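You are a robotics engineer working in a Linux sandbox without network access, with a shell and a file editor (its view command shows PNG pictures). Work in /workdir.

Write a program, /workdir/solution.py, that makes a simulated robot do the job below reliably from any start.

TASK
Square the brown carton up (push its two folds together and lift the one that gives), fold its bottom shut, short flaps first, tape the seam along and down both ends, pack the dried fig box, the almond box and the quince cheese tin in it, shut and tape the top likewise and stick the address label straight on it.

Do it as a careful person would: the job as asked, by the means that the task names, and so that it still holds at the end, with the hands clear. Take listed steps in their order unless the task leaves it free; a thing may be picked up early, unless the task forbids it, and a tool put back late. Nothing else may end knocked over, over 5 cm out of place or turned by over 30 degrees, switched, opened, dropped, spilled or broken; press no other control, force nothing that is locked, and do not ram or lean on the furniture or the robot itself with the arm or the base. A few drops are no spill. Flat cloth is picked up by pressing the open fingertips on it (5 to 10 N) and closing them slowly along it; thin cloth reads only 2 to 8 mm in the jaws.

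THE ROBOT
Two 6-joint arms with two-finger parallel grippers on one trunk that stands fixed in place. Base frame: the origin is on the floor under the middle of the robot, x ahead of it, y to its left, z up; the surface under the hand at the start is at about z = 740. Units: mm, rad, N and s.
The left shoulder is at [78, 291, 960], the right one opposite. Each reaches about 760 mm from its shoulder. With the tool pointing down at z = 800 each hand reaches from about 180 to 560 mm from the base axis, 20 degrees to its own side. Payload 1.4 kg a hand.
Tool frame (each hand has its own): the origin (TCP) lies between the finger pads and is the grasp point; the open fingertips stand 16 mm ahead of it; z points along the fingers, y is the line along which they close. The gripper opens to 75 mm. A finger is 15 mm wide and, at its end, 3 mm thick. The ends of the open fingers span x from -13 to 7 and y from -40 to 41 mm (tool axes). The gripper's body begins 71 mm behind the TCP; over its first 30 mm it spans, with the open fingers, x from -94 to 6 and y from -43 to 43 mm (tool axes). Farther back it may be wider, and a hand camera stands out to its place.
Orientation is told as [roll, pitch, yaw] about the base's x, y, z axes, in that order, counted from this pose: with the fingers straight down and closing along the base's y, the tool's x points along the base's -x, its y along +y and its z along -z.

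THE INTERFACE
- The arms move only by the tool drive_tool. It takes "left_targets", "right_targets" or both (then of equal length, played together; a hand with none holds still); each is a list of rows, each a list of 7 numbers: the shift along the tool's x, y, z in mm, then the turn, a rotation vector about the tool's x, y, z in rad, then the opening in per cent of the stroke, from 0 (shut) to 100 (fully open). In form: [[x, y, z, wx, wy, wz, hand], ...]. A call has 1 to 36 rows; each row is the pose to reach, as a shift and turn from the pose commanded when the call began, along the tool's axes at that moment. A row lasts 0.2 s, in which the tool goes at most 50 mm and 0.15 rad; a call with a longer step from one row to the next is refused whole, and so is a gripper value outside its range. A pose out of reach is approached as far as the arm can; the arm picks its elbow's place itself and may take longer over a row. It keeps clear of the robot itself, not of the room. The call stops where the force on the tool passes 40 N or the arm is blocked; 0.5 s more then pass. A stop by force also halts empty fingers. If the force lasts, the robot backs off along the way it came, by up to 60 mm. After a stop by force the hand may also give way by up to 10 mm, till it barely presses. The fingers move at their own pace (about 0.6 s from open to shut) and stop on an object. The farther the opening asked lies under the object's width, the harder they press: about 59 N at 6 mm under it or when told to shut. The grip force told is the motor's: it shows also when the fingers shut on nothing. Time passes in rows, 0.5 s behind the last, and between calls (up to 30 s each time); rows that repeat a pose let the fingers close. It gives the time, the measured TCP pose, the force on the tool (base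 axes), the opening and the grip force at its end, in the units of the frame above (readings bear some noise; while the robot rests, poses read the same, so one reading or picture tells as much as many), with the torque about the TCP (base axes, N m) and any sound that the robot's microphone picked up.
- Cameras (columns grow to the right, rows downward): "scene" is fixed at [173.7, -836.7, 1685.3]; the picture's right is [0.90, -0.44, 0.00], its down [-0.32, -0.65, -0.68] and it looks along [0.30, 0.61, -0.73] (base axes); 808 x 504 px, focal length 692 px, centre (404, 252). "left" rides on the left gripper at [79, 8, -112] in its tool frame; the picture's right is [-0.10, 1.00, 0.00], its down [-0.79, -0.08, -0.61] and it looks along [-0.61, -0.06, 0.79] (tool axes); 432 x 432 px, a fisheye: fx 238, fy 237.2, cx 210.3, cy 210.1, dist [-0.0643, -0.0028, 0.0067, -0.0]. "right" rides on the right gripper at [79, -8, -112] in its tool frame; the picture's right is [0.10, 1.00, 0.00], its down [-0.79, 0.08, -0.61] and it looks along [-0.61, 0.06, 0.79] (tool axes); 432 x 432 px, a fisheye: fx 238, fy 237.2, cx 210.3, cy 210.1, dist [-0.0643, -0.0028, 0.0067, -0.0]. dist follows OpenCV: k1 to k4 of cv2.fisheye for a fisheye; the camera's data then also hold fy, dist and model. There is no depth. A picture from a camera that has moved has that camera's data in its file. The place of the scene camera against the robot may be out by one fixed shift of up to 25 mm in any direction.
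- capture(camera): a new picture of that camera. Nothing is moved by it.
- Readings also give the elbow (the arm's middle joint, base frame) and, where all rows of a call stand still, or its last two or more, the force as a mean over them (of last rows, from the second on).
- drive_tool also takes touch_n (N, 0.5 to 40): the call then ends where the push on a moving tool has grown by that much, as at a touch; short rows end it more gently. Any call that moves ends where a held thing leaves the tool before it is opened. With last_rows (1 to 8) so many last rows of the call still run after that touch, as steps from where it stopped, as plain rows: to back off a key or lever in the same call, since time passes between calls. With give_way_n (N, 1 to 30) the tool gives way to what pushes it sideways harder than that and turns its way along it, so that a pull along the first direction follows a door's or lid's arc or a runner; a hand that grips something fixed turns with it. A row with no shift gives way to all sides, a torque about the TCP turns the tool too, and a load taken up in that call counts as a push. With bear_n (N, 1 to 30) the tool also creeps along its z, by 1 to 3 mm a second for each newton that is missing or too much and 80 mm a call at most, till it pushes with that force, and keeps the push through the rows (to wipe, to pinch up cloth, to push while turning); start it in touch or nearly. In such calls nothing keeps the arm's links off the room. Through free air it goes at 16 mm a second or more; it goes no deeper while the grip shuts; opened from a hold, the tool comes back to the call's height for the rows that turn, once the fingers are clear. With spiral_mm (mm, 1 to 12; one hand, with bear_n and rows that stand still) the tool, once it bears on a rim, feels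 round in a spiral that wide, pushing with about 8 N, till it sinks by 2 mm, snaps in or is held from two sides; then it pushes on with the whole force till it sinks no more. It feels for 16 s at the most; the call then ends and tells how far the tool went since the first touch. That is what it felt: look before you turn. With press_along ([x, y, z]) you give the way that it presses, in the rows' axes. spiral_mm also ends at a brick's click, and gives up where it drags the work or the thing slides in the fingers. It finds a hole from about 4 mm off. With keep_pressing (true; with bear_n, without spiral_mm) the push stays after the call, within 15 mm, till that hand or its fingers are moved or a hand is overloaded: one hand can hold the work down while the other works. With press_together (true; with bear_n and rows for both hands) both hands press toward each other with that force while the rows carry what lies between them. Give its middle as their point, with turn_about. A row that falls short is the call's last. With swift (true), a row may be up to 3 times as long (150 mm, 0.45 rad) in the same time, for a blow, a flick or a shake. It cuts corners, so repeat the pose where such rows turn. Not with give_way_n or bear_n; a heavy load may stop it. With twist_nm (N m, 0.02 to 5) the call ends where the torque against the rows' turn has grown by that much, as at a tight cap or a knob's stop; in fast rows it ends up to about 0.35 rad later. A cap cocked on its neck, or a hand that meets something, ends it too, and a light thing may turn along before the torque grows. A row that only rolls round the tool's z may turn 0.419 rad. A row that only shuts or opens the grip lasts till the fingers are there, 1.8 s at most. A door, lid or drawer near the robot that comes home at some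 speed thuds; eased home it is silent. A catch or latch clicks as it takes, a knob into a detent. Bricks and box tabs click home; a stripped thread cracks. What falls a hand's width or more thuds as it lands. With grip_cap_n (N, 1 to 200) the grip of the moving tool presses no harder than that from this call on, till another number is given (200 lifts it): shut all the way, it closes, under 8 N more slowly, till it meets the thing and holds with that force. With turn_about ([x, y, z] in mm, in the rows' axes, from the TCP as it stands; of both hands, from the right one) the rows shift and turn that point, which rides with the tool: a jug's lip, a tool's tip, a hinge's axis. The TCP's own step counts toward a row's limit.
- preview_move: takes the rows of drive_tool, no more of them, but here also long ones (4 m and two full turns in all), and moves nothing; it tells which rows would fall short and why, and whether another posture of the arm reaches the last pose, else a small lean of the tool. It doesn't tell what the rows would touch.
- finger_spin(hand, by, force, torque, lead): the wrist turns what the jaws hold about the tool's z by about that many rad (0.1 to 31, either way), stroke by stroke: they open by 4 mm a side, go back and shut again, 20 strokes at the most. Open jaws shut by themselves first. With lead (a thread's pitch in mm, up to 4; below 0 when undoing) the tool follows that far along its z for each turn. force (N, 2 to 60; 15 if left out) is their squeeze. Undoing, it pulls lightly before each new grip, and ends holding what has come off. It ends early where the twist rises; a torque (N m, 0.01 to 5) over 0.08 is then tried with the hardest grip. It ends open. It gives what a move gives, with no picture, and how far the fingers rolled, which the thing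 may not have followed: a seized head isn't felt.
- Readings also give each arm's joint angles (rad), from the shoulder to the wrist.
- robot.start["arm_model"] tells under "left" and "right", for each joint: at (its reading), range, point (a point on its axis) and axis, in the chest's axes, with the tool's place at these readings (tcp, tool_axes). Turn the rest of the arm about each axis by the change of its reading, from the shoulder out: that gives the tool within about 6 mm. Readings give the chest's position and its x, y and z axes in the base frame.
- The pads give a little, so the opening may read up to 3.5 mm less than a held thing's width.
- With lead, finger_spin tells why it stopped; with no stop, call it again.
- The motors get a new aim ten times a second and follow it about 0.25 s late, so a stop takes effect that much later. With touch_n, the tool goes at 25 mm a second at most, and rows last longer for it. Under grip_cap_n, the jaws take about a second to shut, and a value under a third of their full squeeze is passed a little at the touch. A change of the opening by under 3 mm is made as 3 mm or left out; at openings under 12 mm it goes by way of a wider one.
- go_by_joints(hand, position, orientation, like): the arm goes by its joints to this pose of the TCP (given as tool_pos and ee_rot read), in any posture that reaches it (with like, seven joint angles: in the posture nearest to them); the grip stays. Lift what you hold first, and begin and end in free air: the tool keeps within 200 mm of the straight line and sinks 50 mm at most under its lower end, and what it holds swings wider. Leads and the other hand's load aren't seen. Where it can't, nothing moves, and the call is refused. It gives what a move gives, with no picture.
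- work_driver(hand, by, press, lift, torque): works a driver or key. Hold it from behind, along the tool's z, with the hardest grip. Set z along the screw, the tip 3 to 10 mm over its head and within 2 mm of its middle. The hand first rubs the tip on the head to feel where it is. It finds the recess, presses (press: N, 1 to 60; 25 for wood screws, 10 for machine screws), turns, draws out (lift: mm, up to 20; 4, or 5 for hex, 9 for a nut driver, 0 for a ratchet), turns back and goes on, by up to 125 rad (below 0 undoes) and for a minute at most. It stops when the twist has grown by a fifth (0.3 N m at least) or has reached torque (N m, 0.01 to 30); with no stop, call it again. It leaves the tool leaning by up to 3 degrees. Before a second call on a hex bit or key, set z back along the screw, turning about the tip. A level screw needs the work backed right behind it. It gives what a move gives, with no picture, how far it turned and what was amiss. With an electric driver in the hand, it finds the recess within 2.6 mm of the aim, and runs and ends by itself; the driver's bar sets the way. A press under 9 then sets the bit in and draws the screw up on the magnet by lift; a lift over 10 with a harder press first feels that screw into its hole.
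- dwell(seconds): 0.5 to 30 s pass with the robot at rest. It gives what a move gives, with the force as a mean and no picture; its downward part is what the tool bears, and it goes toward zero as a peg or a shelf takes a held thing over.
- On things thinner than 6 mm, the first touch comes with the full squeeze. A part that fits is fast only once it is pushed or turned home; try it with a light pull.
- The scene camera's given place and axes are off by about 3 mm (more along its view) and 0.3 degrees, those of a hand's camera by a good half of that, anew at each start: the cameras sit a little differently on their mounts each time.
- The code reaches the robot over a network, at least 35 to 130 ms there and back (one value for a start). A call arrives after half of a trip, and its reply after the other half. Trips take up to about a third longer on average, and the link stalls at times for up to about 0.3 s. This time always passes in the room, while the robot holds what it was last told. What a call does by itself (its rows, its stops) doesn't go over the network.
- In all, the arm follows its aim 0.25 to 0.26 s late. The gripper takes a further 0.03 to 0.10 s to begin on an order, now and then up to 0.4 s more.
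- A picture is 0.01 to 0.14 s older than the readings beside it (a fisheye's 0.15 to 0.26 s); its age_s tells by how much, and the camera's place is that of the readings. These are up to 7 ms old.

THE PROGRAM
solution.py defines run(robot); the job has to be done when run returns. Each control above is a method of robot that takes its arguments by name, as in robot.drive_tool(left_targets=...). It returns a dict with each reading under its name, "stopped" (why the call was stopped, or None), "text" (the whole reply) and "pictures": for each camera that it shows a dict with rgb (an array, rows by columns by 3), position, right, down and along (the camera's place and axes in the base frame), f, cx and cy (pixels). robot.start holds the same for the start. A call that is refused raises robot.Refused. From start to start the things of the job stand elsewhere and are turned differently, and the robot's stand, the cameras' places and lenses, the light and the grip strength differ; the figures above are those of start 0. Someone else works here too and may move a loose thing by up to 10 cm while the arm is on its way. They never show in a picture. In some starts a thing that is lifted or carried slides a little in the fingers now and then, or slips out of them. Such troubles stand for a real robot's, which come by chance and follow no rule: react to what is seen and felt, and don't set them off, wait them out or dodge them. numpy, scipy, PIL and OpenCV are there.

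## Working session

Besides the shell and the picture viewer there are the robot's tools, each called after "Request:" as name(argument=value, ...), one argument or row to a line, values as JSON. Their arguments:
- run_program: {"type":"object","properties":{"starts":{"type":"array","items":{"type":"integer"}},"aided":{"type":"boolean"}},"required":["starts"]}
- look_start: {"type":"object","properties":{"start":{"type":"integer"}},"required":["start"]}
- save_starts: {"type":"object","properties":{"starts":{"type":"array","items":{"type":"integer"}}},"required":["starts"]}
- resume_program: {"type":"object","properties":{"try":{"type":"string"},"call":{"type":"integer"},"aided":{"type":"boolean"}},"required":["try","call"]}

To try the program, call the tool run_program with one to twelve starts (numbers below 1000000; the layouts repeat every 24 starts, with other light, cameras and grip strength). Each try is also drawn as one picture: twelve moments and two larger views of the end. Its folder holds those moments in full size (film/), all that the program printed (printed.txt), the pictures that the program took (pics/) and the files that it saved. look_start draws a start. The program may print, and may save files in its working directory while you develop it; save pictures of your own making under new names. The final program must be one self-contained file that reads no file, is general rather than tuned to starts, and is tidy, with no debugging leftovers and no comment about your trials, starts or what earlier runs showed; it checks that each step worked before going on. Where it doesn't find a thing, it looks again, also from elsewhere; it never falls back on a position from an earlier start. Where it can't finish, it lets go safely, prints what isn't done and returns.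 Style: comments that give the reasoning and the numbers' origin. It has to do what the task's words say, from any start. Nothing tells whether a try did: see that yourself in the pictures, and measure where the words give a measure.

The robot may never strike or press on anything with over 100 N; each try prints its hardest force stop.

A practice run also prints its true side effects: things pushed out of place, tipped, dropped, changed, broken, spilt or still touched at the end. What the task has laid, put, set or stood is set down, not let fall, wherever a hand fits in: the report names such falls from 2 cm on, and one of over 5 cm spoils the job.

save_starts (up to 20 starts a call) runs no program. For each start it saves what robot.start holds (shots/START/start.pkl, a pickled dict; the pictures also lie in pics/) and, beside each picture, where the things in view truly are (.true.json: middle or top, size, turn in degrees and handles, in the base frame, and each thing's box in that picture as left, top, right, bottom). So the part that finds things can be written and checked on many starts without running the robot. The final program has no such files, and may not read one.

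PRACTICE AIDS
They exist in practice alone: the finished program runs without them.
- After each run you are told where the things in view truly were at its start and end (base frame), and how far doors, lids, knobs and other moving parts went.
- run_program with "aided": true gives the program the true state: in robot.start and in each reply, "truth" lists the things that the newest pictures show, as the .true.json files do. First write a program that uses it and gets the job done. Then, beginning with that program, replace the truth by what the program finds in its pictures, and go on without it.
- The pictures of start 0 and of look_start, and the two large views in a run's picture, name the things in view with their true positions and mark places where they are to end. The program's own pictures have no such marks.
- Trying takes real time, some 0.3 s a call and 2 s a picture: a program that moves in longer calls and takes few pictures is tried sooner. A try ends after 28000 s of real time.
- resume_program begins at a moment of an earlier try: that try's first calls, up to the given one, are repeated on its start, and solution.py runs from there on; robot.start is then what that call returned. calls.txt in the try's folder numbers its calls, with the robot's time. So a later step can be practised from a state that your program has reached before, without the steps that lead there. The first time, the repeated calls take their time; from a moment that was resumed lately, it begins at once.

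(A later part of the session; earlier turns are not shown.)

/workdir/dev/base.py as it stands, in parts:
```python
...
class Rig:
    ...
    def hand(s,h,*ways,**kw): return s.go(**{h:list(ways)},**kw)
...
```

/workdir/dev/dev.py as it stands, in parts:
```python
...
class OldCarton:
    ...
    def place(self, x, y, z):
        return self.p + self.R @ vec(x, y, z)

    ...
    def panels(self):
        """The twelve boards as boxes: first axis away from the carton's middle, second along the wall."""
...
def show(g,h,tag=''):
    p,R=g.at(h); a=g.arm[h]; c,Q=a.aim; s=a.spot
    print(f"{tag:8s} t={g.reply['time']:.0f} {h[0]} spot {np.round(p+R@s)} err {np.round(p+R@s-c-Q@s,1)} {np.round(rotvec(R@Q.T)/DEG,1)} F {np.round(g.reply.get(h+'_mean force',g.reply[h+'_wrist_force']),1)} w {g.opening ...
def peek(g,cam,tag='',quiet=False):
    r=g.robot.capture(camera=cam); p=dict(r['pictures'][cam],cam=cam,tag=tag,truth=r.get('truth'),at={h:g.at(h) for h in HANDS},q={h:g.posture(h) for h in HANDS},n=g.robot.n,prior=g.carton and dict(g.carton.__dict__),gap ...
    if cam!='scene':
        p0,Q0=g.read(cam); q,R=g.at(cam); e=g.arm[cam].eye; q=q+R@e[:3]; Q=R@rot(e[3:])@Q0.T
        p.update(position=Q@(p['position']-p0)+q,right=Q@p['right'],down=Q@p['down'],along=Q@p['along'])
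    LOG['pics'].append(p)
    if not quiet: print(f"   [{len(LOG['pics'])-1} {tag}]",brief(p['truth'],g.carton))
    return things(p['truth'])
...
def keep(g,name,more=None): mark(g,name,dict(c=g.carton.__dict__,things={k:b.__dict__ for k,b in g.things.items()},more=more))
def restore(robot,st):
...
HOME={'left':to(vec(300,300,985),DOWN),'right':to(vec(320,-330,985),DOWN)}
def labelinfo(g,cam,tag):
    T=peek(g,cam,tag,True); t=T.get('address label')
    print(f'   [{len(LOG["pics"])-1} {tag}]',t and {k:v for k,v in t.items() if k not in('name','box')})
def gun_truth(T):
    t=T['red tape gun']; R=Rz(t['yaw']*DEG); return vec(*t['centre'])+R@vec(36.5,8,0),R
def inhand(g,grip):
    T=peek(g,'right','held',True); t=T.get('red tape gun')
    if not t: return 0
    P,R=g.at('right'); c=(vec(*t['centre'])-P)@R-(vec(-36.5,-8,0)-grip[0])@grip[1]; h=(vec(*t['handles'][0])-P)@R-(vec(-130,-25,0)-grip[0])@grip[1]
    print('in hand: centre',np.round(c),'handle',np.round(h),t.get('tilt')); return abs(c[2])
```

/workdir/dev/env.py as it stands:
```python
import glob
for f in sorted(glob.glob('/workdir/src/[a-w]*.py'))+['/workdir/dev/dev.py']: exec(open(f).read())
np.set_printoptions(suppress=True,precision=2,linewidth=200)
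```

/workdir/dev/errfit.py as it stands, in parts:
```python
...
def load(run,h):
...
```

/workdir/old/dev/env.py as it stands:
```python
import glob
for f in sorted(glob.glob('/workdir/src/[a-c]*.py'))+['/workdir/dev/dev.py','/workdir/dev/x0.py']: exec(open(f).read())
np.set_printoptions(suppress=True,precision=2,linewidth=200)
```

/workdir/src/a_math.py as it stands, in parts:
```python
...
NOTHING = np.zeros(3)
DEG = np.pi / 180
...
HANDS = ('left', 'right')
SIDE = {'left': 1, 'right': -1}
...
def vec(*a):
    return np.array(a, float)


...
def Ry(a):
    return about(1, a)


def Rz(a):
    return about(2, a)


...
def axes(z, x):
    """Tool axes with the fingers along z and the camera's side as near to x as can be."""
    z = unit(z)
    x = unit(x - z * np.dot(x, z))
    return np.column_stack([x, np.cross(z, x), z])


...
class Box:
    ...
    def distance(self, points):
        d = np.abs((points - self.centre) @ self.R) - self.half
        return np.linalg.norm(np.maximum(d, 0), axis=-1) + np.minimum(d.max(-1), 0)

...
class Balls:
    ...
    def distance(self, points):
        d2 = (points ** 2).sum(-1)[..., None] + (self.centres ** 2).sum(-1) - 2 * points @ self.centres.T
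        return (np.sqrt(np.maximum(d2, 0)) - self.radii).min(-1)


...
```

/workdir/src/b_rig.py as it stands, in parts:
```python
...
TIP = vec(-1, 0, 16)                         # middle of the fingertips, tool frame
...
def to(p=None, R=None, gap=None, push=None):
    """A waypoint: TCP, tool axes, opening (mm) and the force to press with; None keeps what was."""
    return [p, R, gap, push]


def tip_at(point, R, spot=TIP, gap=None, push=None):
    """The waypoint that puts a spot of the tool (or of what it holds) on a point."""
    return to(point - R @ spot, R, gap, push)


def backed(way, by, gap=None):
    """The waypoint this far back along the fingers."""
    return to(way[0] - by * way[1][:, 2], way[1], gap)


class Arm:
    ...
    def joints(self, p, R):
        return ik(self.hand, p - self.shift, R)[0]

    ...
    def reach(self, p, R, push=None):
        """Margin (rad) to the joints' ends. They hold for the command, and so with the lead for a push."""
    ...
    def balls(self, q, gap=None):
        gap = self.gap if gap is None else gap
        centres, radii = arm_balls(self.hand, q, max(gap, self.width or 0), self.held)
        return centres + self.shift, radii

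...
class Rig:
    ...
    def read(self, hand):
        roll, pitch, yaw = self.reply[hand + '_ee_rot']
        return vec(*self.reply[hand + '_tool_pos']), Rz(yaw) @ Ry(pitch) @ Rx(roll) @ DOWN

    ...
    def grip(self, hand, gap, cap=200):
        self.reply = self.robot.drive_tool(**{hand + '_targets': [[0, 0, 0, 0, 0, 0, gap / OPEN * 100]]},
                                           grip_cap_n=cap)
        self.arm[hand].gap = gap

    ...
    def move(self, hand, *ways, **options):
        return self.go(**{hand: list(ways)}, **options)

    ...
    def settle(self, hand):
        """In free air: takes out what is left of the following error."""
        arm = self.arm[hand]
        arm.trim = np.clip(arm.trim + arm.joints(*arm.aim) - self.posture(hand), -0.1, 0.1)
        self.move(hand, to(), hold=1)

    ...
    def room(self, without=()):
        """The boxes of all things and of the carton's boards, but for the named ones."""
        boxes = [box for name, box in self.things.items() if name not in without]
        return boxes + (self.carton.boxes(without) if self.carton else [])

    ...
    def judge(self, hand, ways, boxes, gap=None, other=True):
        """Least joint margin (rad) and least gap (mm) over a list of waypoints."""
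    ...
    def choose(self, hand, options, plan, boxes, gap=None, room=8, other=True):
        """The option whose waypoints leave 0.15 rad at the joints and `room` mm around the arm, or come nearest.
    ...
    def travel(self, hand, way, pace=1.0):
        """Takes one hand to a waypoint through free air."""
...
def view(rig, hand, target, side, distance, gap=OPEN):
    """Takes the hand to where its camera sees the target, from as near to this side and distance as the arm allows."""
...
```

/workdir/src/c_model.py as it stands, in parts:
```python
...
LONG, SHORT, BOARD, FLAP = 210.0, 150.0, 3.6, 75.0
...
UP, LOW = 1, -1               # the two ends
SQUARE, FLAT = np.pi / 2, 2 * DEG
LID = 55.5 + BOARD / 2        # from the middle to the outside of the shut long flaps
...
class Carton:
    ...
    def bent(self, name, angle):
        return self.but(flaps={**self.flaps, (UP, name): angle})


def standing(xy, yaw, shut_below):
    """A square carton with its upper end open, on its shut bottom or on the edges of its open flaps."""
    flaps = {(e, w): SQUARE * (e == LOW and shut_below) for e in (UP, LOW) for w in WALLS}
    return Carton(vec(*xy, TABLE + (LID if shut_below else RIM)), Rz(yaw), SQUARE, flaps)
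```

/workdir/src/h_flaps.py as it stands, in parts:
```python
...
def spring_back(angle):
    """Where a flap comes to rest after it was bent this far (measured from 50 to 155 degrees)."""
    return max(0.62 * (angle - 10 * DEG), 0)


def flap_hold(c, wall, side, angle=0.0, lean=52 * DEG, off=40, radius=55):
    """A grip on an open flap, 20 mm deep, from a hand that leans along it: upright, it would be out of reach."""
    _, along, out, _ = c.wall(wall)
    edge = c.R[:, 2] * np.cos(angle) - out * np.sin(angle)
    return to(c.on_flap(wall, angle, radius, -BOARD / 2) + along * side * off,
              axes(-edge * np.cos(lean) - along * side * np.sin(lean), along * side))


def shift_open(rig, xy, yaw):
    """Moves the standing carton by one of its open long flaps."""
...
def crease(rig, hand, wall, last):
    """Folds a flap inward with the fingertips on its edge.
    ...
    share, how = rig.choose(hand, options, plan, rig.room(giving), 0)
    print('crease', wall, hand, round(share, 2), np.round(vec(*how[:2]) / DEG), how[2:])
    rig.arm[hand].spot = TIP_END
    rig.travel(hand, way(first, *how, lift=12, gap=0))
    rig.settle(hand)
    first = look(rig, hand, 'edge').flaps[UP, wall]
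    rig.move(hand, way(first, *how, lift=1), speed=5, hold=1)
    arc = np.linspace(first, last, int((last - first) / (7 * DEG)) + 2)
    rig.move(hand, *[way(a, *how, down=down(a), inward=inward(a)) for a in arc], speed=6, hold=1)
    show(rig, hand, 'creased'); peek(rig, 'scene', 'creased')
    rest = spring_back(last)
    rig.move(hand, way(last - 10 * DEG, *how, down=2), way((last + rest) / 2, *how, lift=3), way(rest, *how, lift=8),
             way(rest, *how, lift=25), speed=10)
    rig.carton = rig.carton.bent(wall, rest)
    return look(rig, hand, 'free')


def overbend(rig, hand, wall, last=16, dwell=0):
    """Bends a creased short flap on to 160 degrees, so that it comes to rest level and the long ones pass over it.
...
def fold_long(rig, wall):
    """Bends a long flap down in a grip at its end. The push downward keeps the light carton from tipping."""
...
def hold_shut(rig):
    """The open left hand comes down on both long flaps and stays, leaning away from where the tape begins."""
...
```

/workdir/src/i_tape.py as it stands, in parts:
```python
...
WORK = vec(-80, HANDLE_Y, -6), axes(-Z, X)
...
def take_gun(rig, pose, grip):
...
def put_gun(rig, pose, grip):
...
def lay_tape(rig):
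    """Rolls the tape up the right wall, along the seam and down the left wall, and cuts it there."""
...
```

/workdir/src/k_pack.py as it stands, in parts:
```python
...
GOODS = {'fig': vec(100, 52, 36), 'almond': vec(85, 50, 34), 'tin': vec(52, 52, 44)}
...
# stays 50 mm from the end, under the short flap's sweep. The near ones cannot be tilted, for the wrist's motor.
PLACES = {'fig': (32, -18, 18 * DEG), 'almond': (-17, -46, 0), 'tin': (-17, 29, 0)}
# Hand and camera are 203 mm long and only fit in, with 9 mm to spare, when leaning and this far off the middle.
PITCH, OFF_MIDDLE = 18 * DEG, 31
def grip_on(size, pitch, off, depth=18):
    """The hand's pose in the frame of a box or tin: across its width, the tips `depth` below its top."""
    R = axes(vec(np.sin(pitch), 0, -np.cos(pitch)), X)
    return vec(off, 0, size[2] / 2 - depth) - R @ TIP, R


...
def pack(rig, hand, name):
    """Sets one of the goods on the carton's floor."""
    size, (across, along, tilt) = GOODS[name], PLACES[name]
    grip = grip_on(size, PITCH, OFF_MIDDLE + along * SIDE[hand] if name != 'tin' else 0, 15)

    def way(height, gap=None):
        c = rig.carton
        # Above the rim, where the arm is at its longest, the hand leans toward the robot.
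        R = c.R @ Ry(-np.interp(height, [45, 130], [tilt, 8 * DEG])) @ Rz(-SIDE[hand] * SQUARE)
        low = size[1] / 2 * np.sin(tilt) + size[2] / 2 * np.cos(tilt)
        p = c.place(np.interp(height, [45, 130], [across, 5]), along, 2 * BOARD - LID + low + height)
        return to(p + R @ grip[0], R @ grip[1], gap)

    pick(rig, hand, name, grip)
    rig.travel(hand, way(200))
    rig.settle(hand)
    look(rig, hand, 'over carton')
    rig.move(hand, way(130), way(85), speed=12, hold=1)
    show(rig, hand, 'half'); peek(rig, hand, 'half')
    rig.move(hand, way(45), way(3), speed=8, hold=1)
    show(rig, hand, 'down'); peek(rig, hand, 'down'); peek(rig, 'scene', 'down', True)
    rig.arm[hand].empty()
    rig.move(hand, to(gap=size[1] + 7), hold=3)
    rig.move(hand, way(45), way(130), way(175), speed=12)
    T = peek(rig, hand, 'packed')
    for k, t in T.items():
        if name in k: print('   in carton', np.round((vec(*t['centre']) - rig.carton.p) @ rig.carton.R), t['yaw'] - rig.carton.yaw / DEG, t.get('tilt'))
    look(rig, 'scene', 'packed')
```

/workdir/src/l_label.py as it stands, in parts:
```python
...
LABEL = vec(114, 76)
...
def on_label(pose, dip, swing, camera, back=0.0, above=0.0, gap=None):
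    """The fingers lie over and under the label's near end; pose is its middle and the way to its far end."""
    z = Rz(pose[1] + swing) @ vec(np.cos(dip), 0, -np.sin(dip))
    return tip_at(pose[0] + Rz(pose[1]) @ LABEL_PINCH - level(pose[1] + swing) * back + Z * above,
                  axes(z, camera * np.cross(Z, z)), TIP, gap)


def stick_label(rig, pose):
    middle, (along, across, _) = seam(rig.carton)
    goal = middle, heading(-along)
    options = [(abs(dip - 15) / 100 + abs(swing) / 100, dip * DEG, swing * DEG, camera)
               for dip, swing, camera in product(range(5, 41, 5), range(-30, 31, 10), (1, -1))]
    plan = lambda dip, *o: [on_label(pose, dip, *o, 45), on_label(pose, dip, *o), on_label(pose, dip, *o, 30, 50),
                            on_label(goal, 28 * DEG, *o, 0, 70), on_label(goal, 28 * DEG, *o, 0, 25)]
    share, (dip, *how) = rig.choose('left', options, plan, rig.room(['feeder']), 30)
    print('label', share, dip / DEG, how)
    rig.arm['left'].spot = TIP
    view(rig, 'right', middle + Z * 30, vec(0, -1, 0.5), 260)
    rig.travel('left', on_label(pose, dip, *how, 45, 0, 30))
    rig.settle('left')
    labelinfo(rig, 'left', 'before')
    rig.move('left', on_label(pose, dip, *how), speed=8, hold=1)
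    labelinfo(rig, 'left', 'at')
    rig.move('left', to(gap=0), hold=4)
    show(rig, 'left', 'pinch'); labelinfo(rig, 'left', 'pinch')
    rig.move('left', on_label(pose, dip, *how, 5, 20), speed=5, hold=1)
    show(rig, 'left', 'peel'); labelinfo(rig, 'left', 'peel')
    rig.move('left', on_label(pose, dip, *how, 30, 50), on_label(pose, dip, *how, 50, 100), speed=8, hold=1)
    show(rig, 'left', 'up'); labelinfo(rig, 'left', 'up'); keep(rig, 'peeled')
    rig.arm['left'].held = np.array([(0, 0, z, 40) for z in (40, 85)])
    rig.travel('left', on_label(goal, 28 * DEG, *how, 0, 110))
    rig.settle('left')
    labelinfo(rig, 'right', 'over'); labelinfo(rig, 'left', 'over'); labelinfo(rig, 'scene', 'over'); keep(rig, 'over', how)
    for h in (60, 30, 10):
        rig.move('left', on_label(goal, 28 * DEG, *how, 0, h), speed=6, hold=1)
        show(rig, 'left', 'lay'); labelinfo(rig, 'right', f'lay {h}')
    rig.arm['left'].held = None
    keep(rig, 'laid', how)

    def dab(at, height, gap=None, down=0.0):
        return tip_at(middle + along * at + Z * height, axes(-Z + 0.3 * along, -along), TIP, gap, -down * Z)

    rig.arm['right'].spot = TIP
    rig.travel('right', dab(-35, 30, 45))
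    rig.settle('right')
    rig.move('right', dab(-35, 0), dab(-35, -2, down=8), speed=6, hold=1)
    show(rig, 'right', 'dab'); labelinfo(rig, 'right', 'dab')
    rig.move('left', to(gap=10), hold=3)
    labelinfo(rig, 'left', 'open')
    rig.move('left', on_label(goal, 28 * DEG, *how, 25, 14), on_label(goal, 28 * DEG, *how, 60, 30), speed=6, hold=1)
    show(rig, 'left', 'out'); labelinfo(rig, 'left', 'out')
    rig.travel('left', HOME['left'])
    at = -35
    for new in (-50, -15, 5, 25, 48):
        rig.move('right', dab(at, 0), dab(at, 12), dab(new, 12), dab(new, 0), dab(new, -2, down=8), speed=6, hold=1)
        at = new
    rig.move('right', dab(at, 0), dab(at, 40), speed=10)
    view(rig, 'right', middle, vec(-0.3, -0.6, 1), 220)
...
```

```bash
cd /workdir
cat > /tmp/t.py <<'E'
exec(open('/workdir/dev/env.py').read())
import pickle
class R: start=pickle.load(open('/workdir/shots/6/start.pkl','rb'))
g=restore(R,None)
for shut,xy in ((0,(442,-88)),(1,(450,-110)),(1,(440,-50)),(1,(420,0))):
  for yaw in (-15,8,25):
    g.carton=standing(xy,yaw*DEG,shut).bent('left',SQUARE).bent('right',SQUARE)
    for wall in ('far','near'):
      out=[]
      for h in HANDS:
        g.arm[h].spot=NOTHING
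        def way(angle, side, lean, off, last, cam, down=0.0):
            p, R, *_ = flap_hold(g.carton, wall, side, angle, lean, off, 60)
            return to(p, R if cam>0 else R@Rz(np.pi), None, -down * Z)
        plan = lambda *o: ([backed(way(0, *o), 55), backed(way(spring_back(o[-2]), *o), 55)]+ [way(a, *o, 8) for a in np.linspace(0, o[-2], 5)])
        boxes = g.room([(UP, w) for w in (wall, 'left', 'right')])
        s,o=g.choose(h, [((85 - last) / 40 + abs(lean - 60) / 200, SIDE[h], lean * DEG, off, last * DEG,cam) for lean, off, last,cam in product(range(30, 91, 10), (70, 85), range(50, 86, 5),(1,-1))],plan, boxes, 10, room=3, other=False)
        out.append(f'{h[0]} {s:.2f} lean {o[1]/DEG:.0f} off {o[2]} last {o[3]/DEG:.0f} cam {o[4]}')
      print(shut,xy,yaw,wall,out)
E
time python3 /tmp/t.py
```

```text
0 (442, -88) -15 far ['l -333.33 lean 60 off 70 last 85 cam 1', 'r 1.00 lean 60 off 85 last 70 cam -1']
0 (442, -88) -15 near ['l -333.33 lean 60 off 70 last 85 cam 1', 'r 0.78 lean 70 off 85 last 55 cam 1']
0 (442, -88) 8 far ['l 1.00 lean 80 off 85 last 70 cam 1', 'r -333.33 lean 60 off 70 last 85 cam 1']
0 (442, -88) 8 near ['l 1.00 lean 80 off 85 last 70 cam 1', 'r -333.33 lean 60 off 70 last 85 cam 1']
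0 (442, -88) 25 far ['l 0.96 lean 90 off 85 last 75 cam 1', 'r -333.33 lean 60 off 70 last 85 cam 1']
0 (442, -88) 25 near ['l 1.00 lean 80 off 85 last 70 cam 1', 'r -333.33 lean 60 off 70 last 85 cam 1']
1 (450, -110) -15 far ['l -333.33 lean 60 off 70 last 85 cam 1', 'r 1.00 lean 60 off 85 last 70 cam -1']
1 (450, -110) -15 near ['l 0.28 lean 70 off 70 last 50 cam -1', 'r 0.99 lean 70 off 85 last 60 cam -1']
1 (450, -110) 8 far ['l 1.00 lean 80 off 85 last 70 cam 1', 'r -333.33 lean 60 off 70 last 85 cam 1']
1 (450, -110) 8 near ['l 1.00 lean 80 off 85 last 70 cam 1', 'r -333.33 lean 60 off 70 last 85 cam 1']
1 (450, -110) 25 far ['l 1.00 lean 80 off 85 last 65 cam 1', 'r -333.33 lean 60 off 70 last 85 cam 1']
1 (450, -110) 25 near ['l 1.00 lean 80 off 85 last 70 cam 1', 'r -333.33 lean 60 off 70 last 85 cam 1']
1 (440, -50) -15 far ['l -333.33 lean 60 off 70 last 85 cam 1', 'r 0.85 lean 30 off 85 last 75 cam -1']
1 (440, -50) -15 near ['l -333.33 lean 60 off 70 last 85 cam 1', 'r 0.74 lean 70 off 85 last 55 cam 1']
1 (440, -50) 8 far ['l 1.00 lean 80 off 70 last 60 cam 1', 'r -333.33 lean 60 off 70 last 85 cam 1']
1 (440, -50) 8 near ['l 1.00 lean 70 off 85 last 55 cam 1', 'r -333.33 lean 60 off 70 last 85 cam 1']
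1 (440, -50) 25 far ['l 1.00 lean 70 off 85 last 55 cam 1', 'r -333.33 lean 60 off 70 last 85 cam 1']
1 (440, -50) 25 near ['l 1.00 lean 80 off 85 last 65 cam 1', 'r -333.33 lean 60 off 70 last 85 cam 1']
1 (420, 0) -15 far ['l 0.39 lean 50 off 70 last 70 cam -1', 'r 0.94 lean 80 off 70 last 60 cam 1']
1 (420, 0) -15 near ['l -333.33 lean 60 off 70 last 85 cam 1', 'r 1.00 lean 70 off 85 last 55 cam 1']
1 (420, 0) 8 far ['l 1.00 lean 70 off 85 last 55 cam 1', 'r 0.85 lean 60 off 70 last 65 cam -1']
1 (420, 0) 8 near ['l 0.85 lean 70 off 85 last 55 cam 1', 'r -333.33 lean 60 off 70 last 85 cam 1']
1 (420, 0) 25 far ['l 1.00 lean 70 off 85 last 55 cam 1', 'r -333.33 lean 60 off 70 last 85 cam 1']
1 (420, 0) 25 near ['l 1.00 lean 70 off 85 last 55 cam 1', 'r -333.33 lean 60 off 70 last 85 cam 1']
real	0m8.145s
user	0m7.994s
sys	0m0.130s
```

```bash
cd /workdir && cat > /tmp/t.py <<'E'
exec(open('/workdir/dev/env.py').read())
import pickle
class R: start=pickle.load(open('/workdir/shots/6/start.pkl','rb'))
g=restore(R,None)
def test(hand,name,xy,yaw,across,along,tilt,gap):
    size=GOODS[name]; c=standing(xy,yaw*DEG,1); grip = grip_on(size, PITCH, OFF_MIDDLE + along * SIDE[hand] if name != 'tin' else 0, 15); a=g.arm[hand]; tilt*=DEG
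    W=[]
    for height in (0,20,45,85,130):
        R = c.R @ Ry(-np.interp(height, [45, 130], [tilt, 8 * DEG])) @ Rz(-SIDE[hand] * SQUARE)
        low = size[1] / 2 * np.sin(abs(tilt)) + size[2] / 2 * np.cos(tilt)
        p = c.place(np.interp(height, [45, 130], [across, 5]), along, 2 * BOARD - LID + low + height)
        W.append((p + R @ grip[0], R @ grip[1]))
    p,R=np.array([w[0] for w in W]),np.array([w[1] for w in W]); q=a.joints(p,R); C,r=a.balls(q,gap); out={}
    for k,b in c.panels().items():
        if k[0]==LOW: continue
        d=b.distance(C)-r; w=k if isinstance(k,str) else k[1]; i=np.unravel_index(d.argmin(),d.shape)
        if w not in out or d.min()<out[w][0]: out[w]=(d.min(),i[1]-len(r),i[0])
    print(hand[0],name,xy,yaw,across,along,round(tilt/DEG),'reach %.2f'%a.reach(p,R),' '.join(f'{w} {v[0]:.0f}({v[1]},{v[2]})' for w,v in out.items()))
for xy,yaw in (((425,20),-15),((410,20),-25)):
  for t in (14,18,22): test('left','fig',xy,yaw,37,-18,t,59)
  for t in (-4,0,4): test('left','almond',xy,yaw,-24,-46,t,57)
for xy,yaw in (((450,-110),7),((440,-100),8),((440,-100),20)):
  for t in (-4,0,4): test('right','tin',xy,yaw,-24,29,t,59)
E
python3 /tmp/t.py
```

```text
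l fig (425, 20) -15 37 -18 14 reach 0.18 near 23(-60,4) left 9(-20,0) far -5(-1,0) right 13(-14,0)
l fig (425, 20) -15 37 -18 18 reach 0.18 near 23(-2,0) left 9(-20,0) far 1(-37,0) right 13(-14,0)
l fig (425, 20) -15 37 -18 22 reach 0.18 near 10(-2,0) left 9(-20,0) far 5(-37,0) right 13(-14,0)
l almond (425, 20) -15 -24 -46 -4 reach 0.18 near 2(-60,0) left 9(-20,0) far -3(-1,0) right 13(-14,0)
l almond (425, 20) -15 -24 -46 0 reach 0.17 near -2(-60,1) left 9(-20,0) far 9(-1,0) right 13(-14,0)
l almond (425, 20) -15 -24 -46 4 reach 0.16 near -6(-58,1) left 9(-20,0) far 21(-1,0) right 13(-14,0)
l fig (410, 20) -25 37 -18 14 reach 0.35 near 23(-60,4) left 9(-20,0) far -8(-1,0) right 13(-14,0)
l fig (410, 20) -25 37 -18 18 reach 0.35 near 24(-2,0) left 9(-20,0) far 1(-37,1) right 13(-14,0)
l fig (410, 20) -25 37 -18 22 reach 0.35 near 11(-2,0) left 9(-20,0) far 5(-37,0) right 13(-14,0)
l almond (410, 20) -25 -24 -46 -4 reach 0.35 near 2(-60,2) left 7(-1,0) far -5(-1,0) right 13(-14,0)
l almond (410, 20) -25 -24 -46 0 reach 0.35 near -2(-60,0) left 7(-1,0) far 6(-1,0) right 13(-14,0)
l almond (410, 20) -25 -24 -46 4 reach 0.35 near -6(-58,0) left 8(-1,0) far 18(-1,0) right 13(-14,0)
r tin (450, -110) 7 -24 29 -4 reach 0.33 near 1(-37,0) left 16(-14,0) far -4(-1,0) right 7(-20,0)
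r tin (450, -110) 7 -24 29 0 reach 0.33 near -3(-35,2) left 16(-14,0) far 8(-1,0) right 7(-20,0)
r tin (450, -110) 7 -24 29 4 reach 0.33 near -8(-35,0) left 16(-14,0) far 21(-1,0) right 7(-20,0)
r tin (440, -100) 8 -24 29 -4 reach 0.32 near 1(-37,2) left 16(-14,0) far -3(-1,0) right 7(-20,0)
r tin (440, -100) 8 -24 29 0 reach 0.32 near -3(-36,0) left 16(-14,0) far 9(-1,0) right 7(-20,0)
r tin (440, -100) 8 -24 29 4 reach 0.31 near -8(-35,1) left 16(-14,0) far 22(-1,0) right 7(-20,0)
r tin (440, -100) 20 -24 29 -4 reach 0.44 near 1(-37,1) left 16(-14,0) far -5(-1,0) right -2(-1,0)
r tin (440, -100) 20 -24 29 0 reach 0.45 near -3(-37,1) left 16(-14,0) far 7(-1,0) right -2(-1,0)
r tin (440, -100) 20 -24 29 4 reach 0.44 near -8(-35,0) left 16(-14,0) far 19(-1,0) right 0(-1,0)
```

```bash
cd /workdir && python3 - <<'E'
import re
s=open('src/k_pack.py').read()
s=s.replace("PLACES = {'fig': (32, -18, 18 * DEG), 'almond': (-17, -46, 0), 'tin': (-17, 29, 0)}","PLACES = {'fig': (37, -18, 20 * DEG), 'almond': (-20, -46, -DEG), 'tin': (-20, 29, -DEG)}")
s=s.replace("low = size[1] / 2 * np.sin(tilt)","low = size[1] / 2 * abs(np.sin(tilt))")
s=s.replace("""    rig.move(hand, way(45), way(3), speed=8, hold=1)
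""","""    rig.move(hand, way(45), speed=8, hold=1)
    show(rig, hand, '45')
    rig.settle(hand)
    rig.move(hand, way(4), speed=7, hold=1)
""")
open('src/k_pack.py','w').write(s)
s=open('src/h_flaps.py').read()
s=s.replace("""    rig.move(hand, *[way(a, *how, down=down(a), inward=inward(a)) for a in arc], speed=6, hold=1)
""","""    for part in (arc[:1], arc[1:3], arc[3:5], arc[5:]):
        rig.move(hand, *[way(a, *how, down=down(a), inward=inward(a)) for a in part], speed=6, hold=1)
        show(rig, hand, f'arc {part[-1] / DEG:.0f}')
""")
open('src/h_flaps.py','w').write(s)
s=open('src/l_label.py').read()
s=s.replace("""    plan = lambda dip, *o: [on_label(pose, dip, *o, 45), on_label(pose, dip, *o), on_label(pose, dip, *o, 30, 50),
                            on_label(goal, 28 * DEG, *o, 0, 70), on_label(goal, 28 * DEG, *o, 0, 25)]
""","""    lay = lambda height, *o: on_label(goal, 14 * DEG, *o, np.sqrt(97 ** 2 - min(height, 45) ** 2) - 97, height)
    plan = lambda dip, *o: [on_label(pose, dip, *o, 45), on_label(pose, dip, *o), on_label(pose, dip, *o, 30, 50),
                            lay(70, *o), lay(25, *o)]
""")
s=s.replace("on_label(goal, 28 * DEG, *how, 0, 110)","lay(80, *how)").replace("for h in (60, 30, 10):","for h in (50, 38, 26, 14):").replace("on_label(goal, 28 * DEG, *how, 0, h)","lay(h, *how)")
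s=s.replace("on_label(goal, 28 * DEG, *how, 25, 14), on_label(goal, 28 * DEG, *how, 60, 30)","on_label(goal, 14 * DEG, *how, 25, 17), on_label(goal, 14 * DEG, *how, 60, 30)")
s=s.replace("view(rig, 'right', middle + Z * 30, vec(0, -1, 0.5), 260)","view(rig, 'right', middle + Z * 20, vec(-0.6, -0.7, 0.6), 230)")
s=s.replace("axes(-Z + 0.3 * along, -along)","axes(-Z + 0.3 * along, along)")
open('src/l_label.py','w').write(s)
E
cat > dev/y9.py <<'E'
def exp(robot,st):
    g=restore(robot,st); g.travel('right',HOME['right']); g.travel('left',HOME['left'])
    pose=(vec(467,-431,769)+Rz(61*DEG)@vec(36.5,8,0),Rz(61*DEG)); take_gun(g,pose,WORK)
    pose2=(pose[0]+vec(35,-45,0),pose[1]); put_gun(g,pose2,WORK); g.travel('right',HOME['right'])
    shift_open(g,vec(425,20),-15*DEG); g.travel('right',HOME['right'])
    pack(g,'left','fig'); keep(g,'fig'); pack(g,'left','almond'); keep(g,'almond')
    shift_open(g,vec(450,-110),7*DEG); g.travel('left',HOME['left'])
    pack(g,'right','tin'); keep(g,'packed'); g.travel('right',HOME['right'])
    for h,w in (('right','right'),('left','left')):
        crease(g,h,w,90*DEG); overbend(g,h,w,22,20); g.travel(h,HOME[h])
    keep(g,'shorts')
    fold_long(g,'far'); g.travel('left',HOME['left'])
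    crease(g,'right','near',90*DEG); g.travel('right',HOME['right']); keep(g,'longs')
    hold_shut(g); keep(g,'shut')
    T=peek(g,'right','gun',True)
    if 'red tape gun' in T: pose2=gun_truth(T)
    take_gun(g,pose2,WORK); inhand(g,WORK); keep(g,'gun')
    lay_tape(g); put_gun(g,pose2,WORK); keep(g,'taped',pose2)
    stick_label(g,(vec(595,200,815),0))
E
dev/B dev/y9.py 054 over 200 | grep -v "^top\|^edge\|^wall\|None$\|^up\|^cut"
```

```text
   !! t=14 apart 524 reach {'r': 0.47} obst {'r': -30}
   !! t=16 apart 524 reach {'r': 0.51} obst {'r': -30}
   !! t=24 apart 524 reach {'r': 0.21} obst {'r': -31}
shift [(1, ['near', 1], 'left'), (1, ['near', -1], 'right')]
pick fig 1 180
== mark fig call 36 t=75
pick almond 1 0
== mark almond call 49 t=102
shift [(1, ['near', 1], 'left'), (0.8413017982363691, ['near', -1], 'right')]
pick tin 1 45
   !! t=131 apart 524 reach {'r': 0.23} obst {'r': 1}
== mark packed call 71 t=153
crease right right 1 [14.  6.] [1, 0]
overbend right right 1 [0.06981317007977318, -40]
   grasp 0.0
crease left left 1 [14.  0.] [1, 0]
   !! t=224 apart 158 reach {'l': 0.06} obst {'l': 178}
overbend left left 0.86 [0.06981317007977318, -40]
   !! t=227 apart 157 reach {'l': 0.06} obst {'l': 201}
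   grasp 0.1
== mark shorts call 102 t=263
long far [(0.98, 1, 75, 85, 75, 'left'), (-333.33, -1, 60, 70, 85, 'right')]
   !! t=277 apart 285 reach {'l': -0.03} obst {'l': 41}
   !! t=295 apart 284 reach {'l': -0.03} obst {'l': 41}
crease near right 1 [14.  0.] [1, 0]
== mark longs call 123 t=324
straddle 1 50 [30.  0.]
== mark shut call 127 t=334
   !! t=340 apart 314 reach {'r': 0.25} obst {'r': -30}
   !! t=342 apart 314 reach {'r': 0.41} obst {'r': -30}
== mark gun call 133 t=345
near   t=355 at [-128.2   -5.8  -49.7] err [-3.1 -5.8  5.3] feel [0.1 2.4 1.4] trim [0. 0. 0.]
press  t=356 at [-59.8   8.6 -50.3] err [52.3  8.6  4.7] feel [-0.9  2.9  2. ] trim [ 0.  5. -4.]
   !! t=368 apart 29 reach {'r': 0.61} obst {'r': 277}
   !! t=370 apart 28 reach {'l': 0.62} obst {'l': 152}
beside 1 10 [-16.   0.  40.]
== mark end call 156 t=407
== mark down call 166 t=421
off    t=422 at [126.3  -6.3 -51.3] err [-6.8 -6.3  3.7] feel [ 2.3  0.7 -2.7] trim [  2. -12. -10.]
   !! t=451 apart 512 reach {'r': 0.21} obst {'r': -31}
== mark taped call 179 t=452
label 0.694027914612215 20.0 [0.0, 1]
   !! t=463 apart 272 reach {'l': 0.23} obst {'l': -11}
   !! t=465 apart 272 reach {'l': 0.33} obst {'l': -6}
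   !! t=467 apart 271 reach {'l': 0.34} obst {'l': -2}
== mark peeled call 187 t=472
   !! t=472 apart 9 reach {'l': 0.24} obst {'l': 29}
   !! t=475 apart 9 reach {'l': 0.24} obst {'l': 151}
== mark over call 189 t=476
   !! t=476 apart 14 reach {'l': 0.24} obst {'l': 125}
   !! t=478 apart 23 reach {'l': 0.24} obst {'l': 113}
   !! t=479 apart 29 reach {'l': 0.23} obst {'l': 101}
== mark laid call 193 t=482resume 054_start6 call 242
```

```bash
cd /workdir && python3 - <<'E'
s=open('src/l_label.py').read()
s=s.replace("    view(rig, 'right', middle + Z * 20, vec(-0.6, -0.7, 0.6), 230)\n","")
s=s.replace("""    labelinfo(rig, 'right', 'over');""","""    view(rig, 'right', middle + Z * 20, vec(-0.3, -1, 0.8), 260)
    labelinfo(rig, 'right', 'over');""")
s=s.replace("""        return tip_at(middle + along * at + Z * height, axes(-Z + 0.3 * along, along), TIP, gap, -down * Z)

    rig.arm['right'].spot = TIP
""","""        return tip_at(middle + along * at + Z * height, axes(-Z + 0.45 * along, along), TIP, gap, -down * Z)

    rig.arm['right'].spot = TIP
    print(rig.judge('right', [dab(-35, 30), dab(-35, 0)], [], 45), rig.judge('right', [dab(48, 12), dab(-50, 12)], [], 45, False))
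""")
open('src/l_label.py','w').write(s)
E
dev/B dev/y9.py 054 over 22
```

```text
   [-1 at] None
   !! t=460 apart 477 reach {'l': 0.33} obst {'l': -6}
   [-1 pinch] None
   !! t=462 apart 475 reach {'l': 0.34} obst {'l': -2}
   [-1 peel] None
   [-1 up] None
== mark peeled call 185 t=467
   [-1 over] None
   [-1 over] None
   [-1 over] None
== mark over call 189 t=475
   [-1 lay 50] None
   [-1 lay 38] None
   [-1 lay 26] None
   [-1 lay 14] None
== mark laid call 193 t=481
(0.38051160658967054, 51.33976149156159) (0.3272553661098969, 124.38343048758463)
   [-1 dab] None
   [-1 open] None
   [-1 out] None
   [-1 done] None
   [-1 done] Noneresume 054_start6 call 242
```

Request:
resume_program(
  try="054_start6",
  call=242,
  aided=true,
)

```text
start 6: the program ran to its end; ended at 994 s after 237 calls; force stops 0; side effects: none; picture: runs/057_start6/film.png
truly, at the start (base frame, mm): dried fig box middle [353.0, 113.0, 758.0], turned -84.0 degrees; brown carton inside top [440.0, -55.0, 818.0], turned -90.0 degrees; almond box middle [417.0, 288.0, 757.0], turned -80.0 degrees; quince cheese tin middle [385.0, -385.0, 762.0], turned -90.0 degrees; address label middle [595.0, 200.0, 815.0], turned -90.0 degrees; brown carton back bottom flap middle [396.0, -205.0, 751.0], turned to 0.0 degrees (shut 90.0, open 0.0); brown carton right bottom flap middle [400.0, -235.0, 744.0], turned to -0.0 degrees (shut 90.0, open 0.0); brown carton back wall middle [490.0, -205.0, 751.0], turned to 178.0 degrees (shut 90.0, open 0.0); brown carton front bottom flap middle [396.0, -55.0, 742.0], turned to 0.0 degrees (shut 90.0, open 0.0); brown carton right wall middle [490.0, -235.0, 744.0], turned to 2.0 degrees (shut 90.0, open 0.0); brown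 carton left bottom flap middle [400.0, -25.0, 748.0], turned to 0.0 degrees (shut 90.0, open 0.0); brown carton left wall middle [490.0, -25.0, 748.0], turned to 2.0 degrees (shut 90.0, open 0.0); brown carton back top flap middle [584.0, -205.0, 751.0], turned to 0.0 degrees (shut 90.0, open 0.0); brown carton right top flap middle [580.0, -235.0, 744.0], turned to -0.0 degrees (shut 90.0, open 0.0); label feeder middle [621.0, 200.0, 777.0], turned -90.0 degrees; brown carton front top flap middle [584.0, -55.0, 742.0], turned to 0.0 degrees (shut 90.0, open 0.0)
truly, at the end (base frame, mm): brown carton middle [517.0, -87.0, 797.0], turned -82.0 degrees; address label middle [595.0, 200.0, 815.0], turned -90.0 degrees; red tape gun middle [501.0, -468.0, 769.0], turned 60.0 degrees; label feeder middle [621.0, 200.0, 777.0], turned -90.0 degrees; brown carton left wall middle [426.0, 4.0, 797.0], turned to 87.4 degrees (shut 90.0, open 0.0); brown carton left top flap middle [433.0, -34.0, 849.0], turned to 89.9 degrees (shut 90.0, open 0.0); brown carton right wall middle [458.0, -207.0, 797.0], turned to 87.4 degrees (shut 90.0, open 0.0); brown carton front top flap middle [480.0, -93.0, 853.0], turned to 90.0 degrees (shut 90.0, open 0.0); brown carton right top flap middle [451.0, -170.0, 849.0], turned to 90.4 degrees (shut 90.0, open 0.0); brown carton back top flap middle [404.0, -111.0, 853.0], turned to 90.2 degrees (shut 90.0, open 0.0); brown carton back wall middle [367.0, -116.0, 797.0], turned to 92.6 degrees (shut 90.0, open 0.0)
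truly, parts that move: brown carton back bottom flap turns from 90 (shut) to 0 (open) degrees: 0 at the start, 0 to 89.8 on the way, 89.8 at the end; brown carton right bottom flap turns from 90 (shut) to 0 (open) degrees: -0 at the start, -0 to 89.9 on the way, 89.7 at the end; brown carton back wall turns from 90 (shut) to 0 (open) degrees: 178 at the start, 92.6 to 178 on the way, 92.6 at the end; brown carton front bottom flap turns from 90 (shut) to 0 (open) degrees: 0 at the start, 0 to 90.2 on the way, 90 at the end; brown carton right wall turns from 90 (shut) to 0 (open) degrees: 2 at the start, 2 to 87.4 on the way, 87.4 at the end; brown carton left bottom flap turns from 90 (shut) to 0 (open) degrees: 0 at the start, 0 to 89.9 on the way, 89.7 at the end; brown carton left wall turns from 90 (shut) to 0 (open) degrees: 2 at the start, 2 to 87.4 on the way, 87.4 at the end; brown carton back top flap turns from 90 (shut) to 0 (open) degrees: 0 at the start, -0.7 to 90.3 on the way, 90.2 at the end
```

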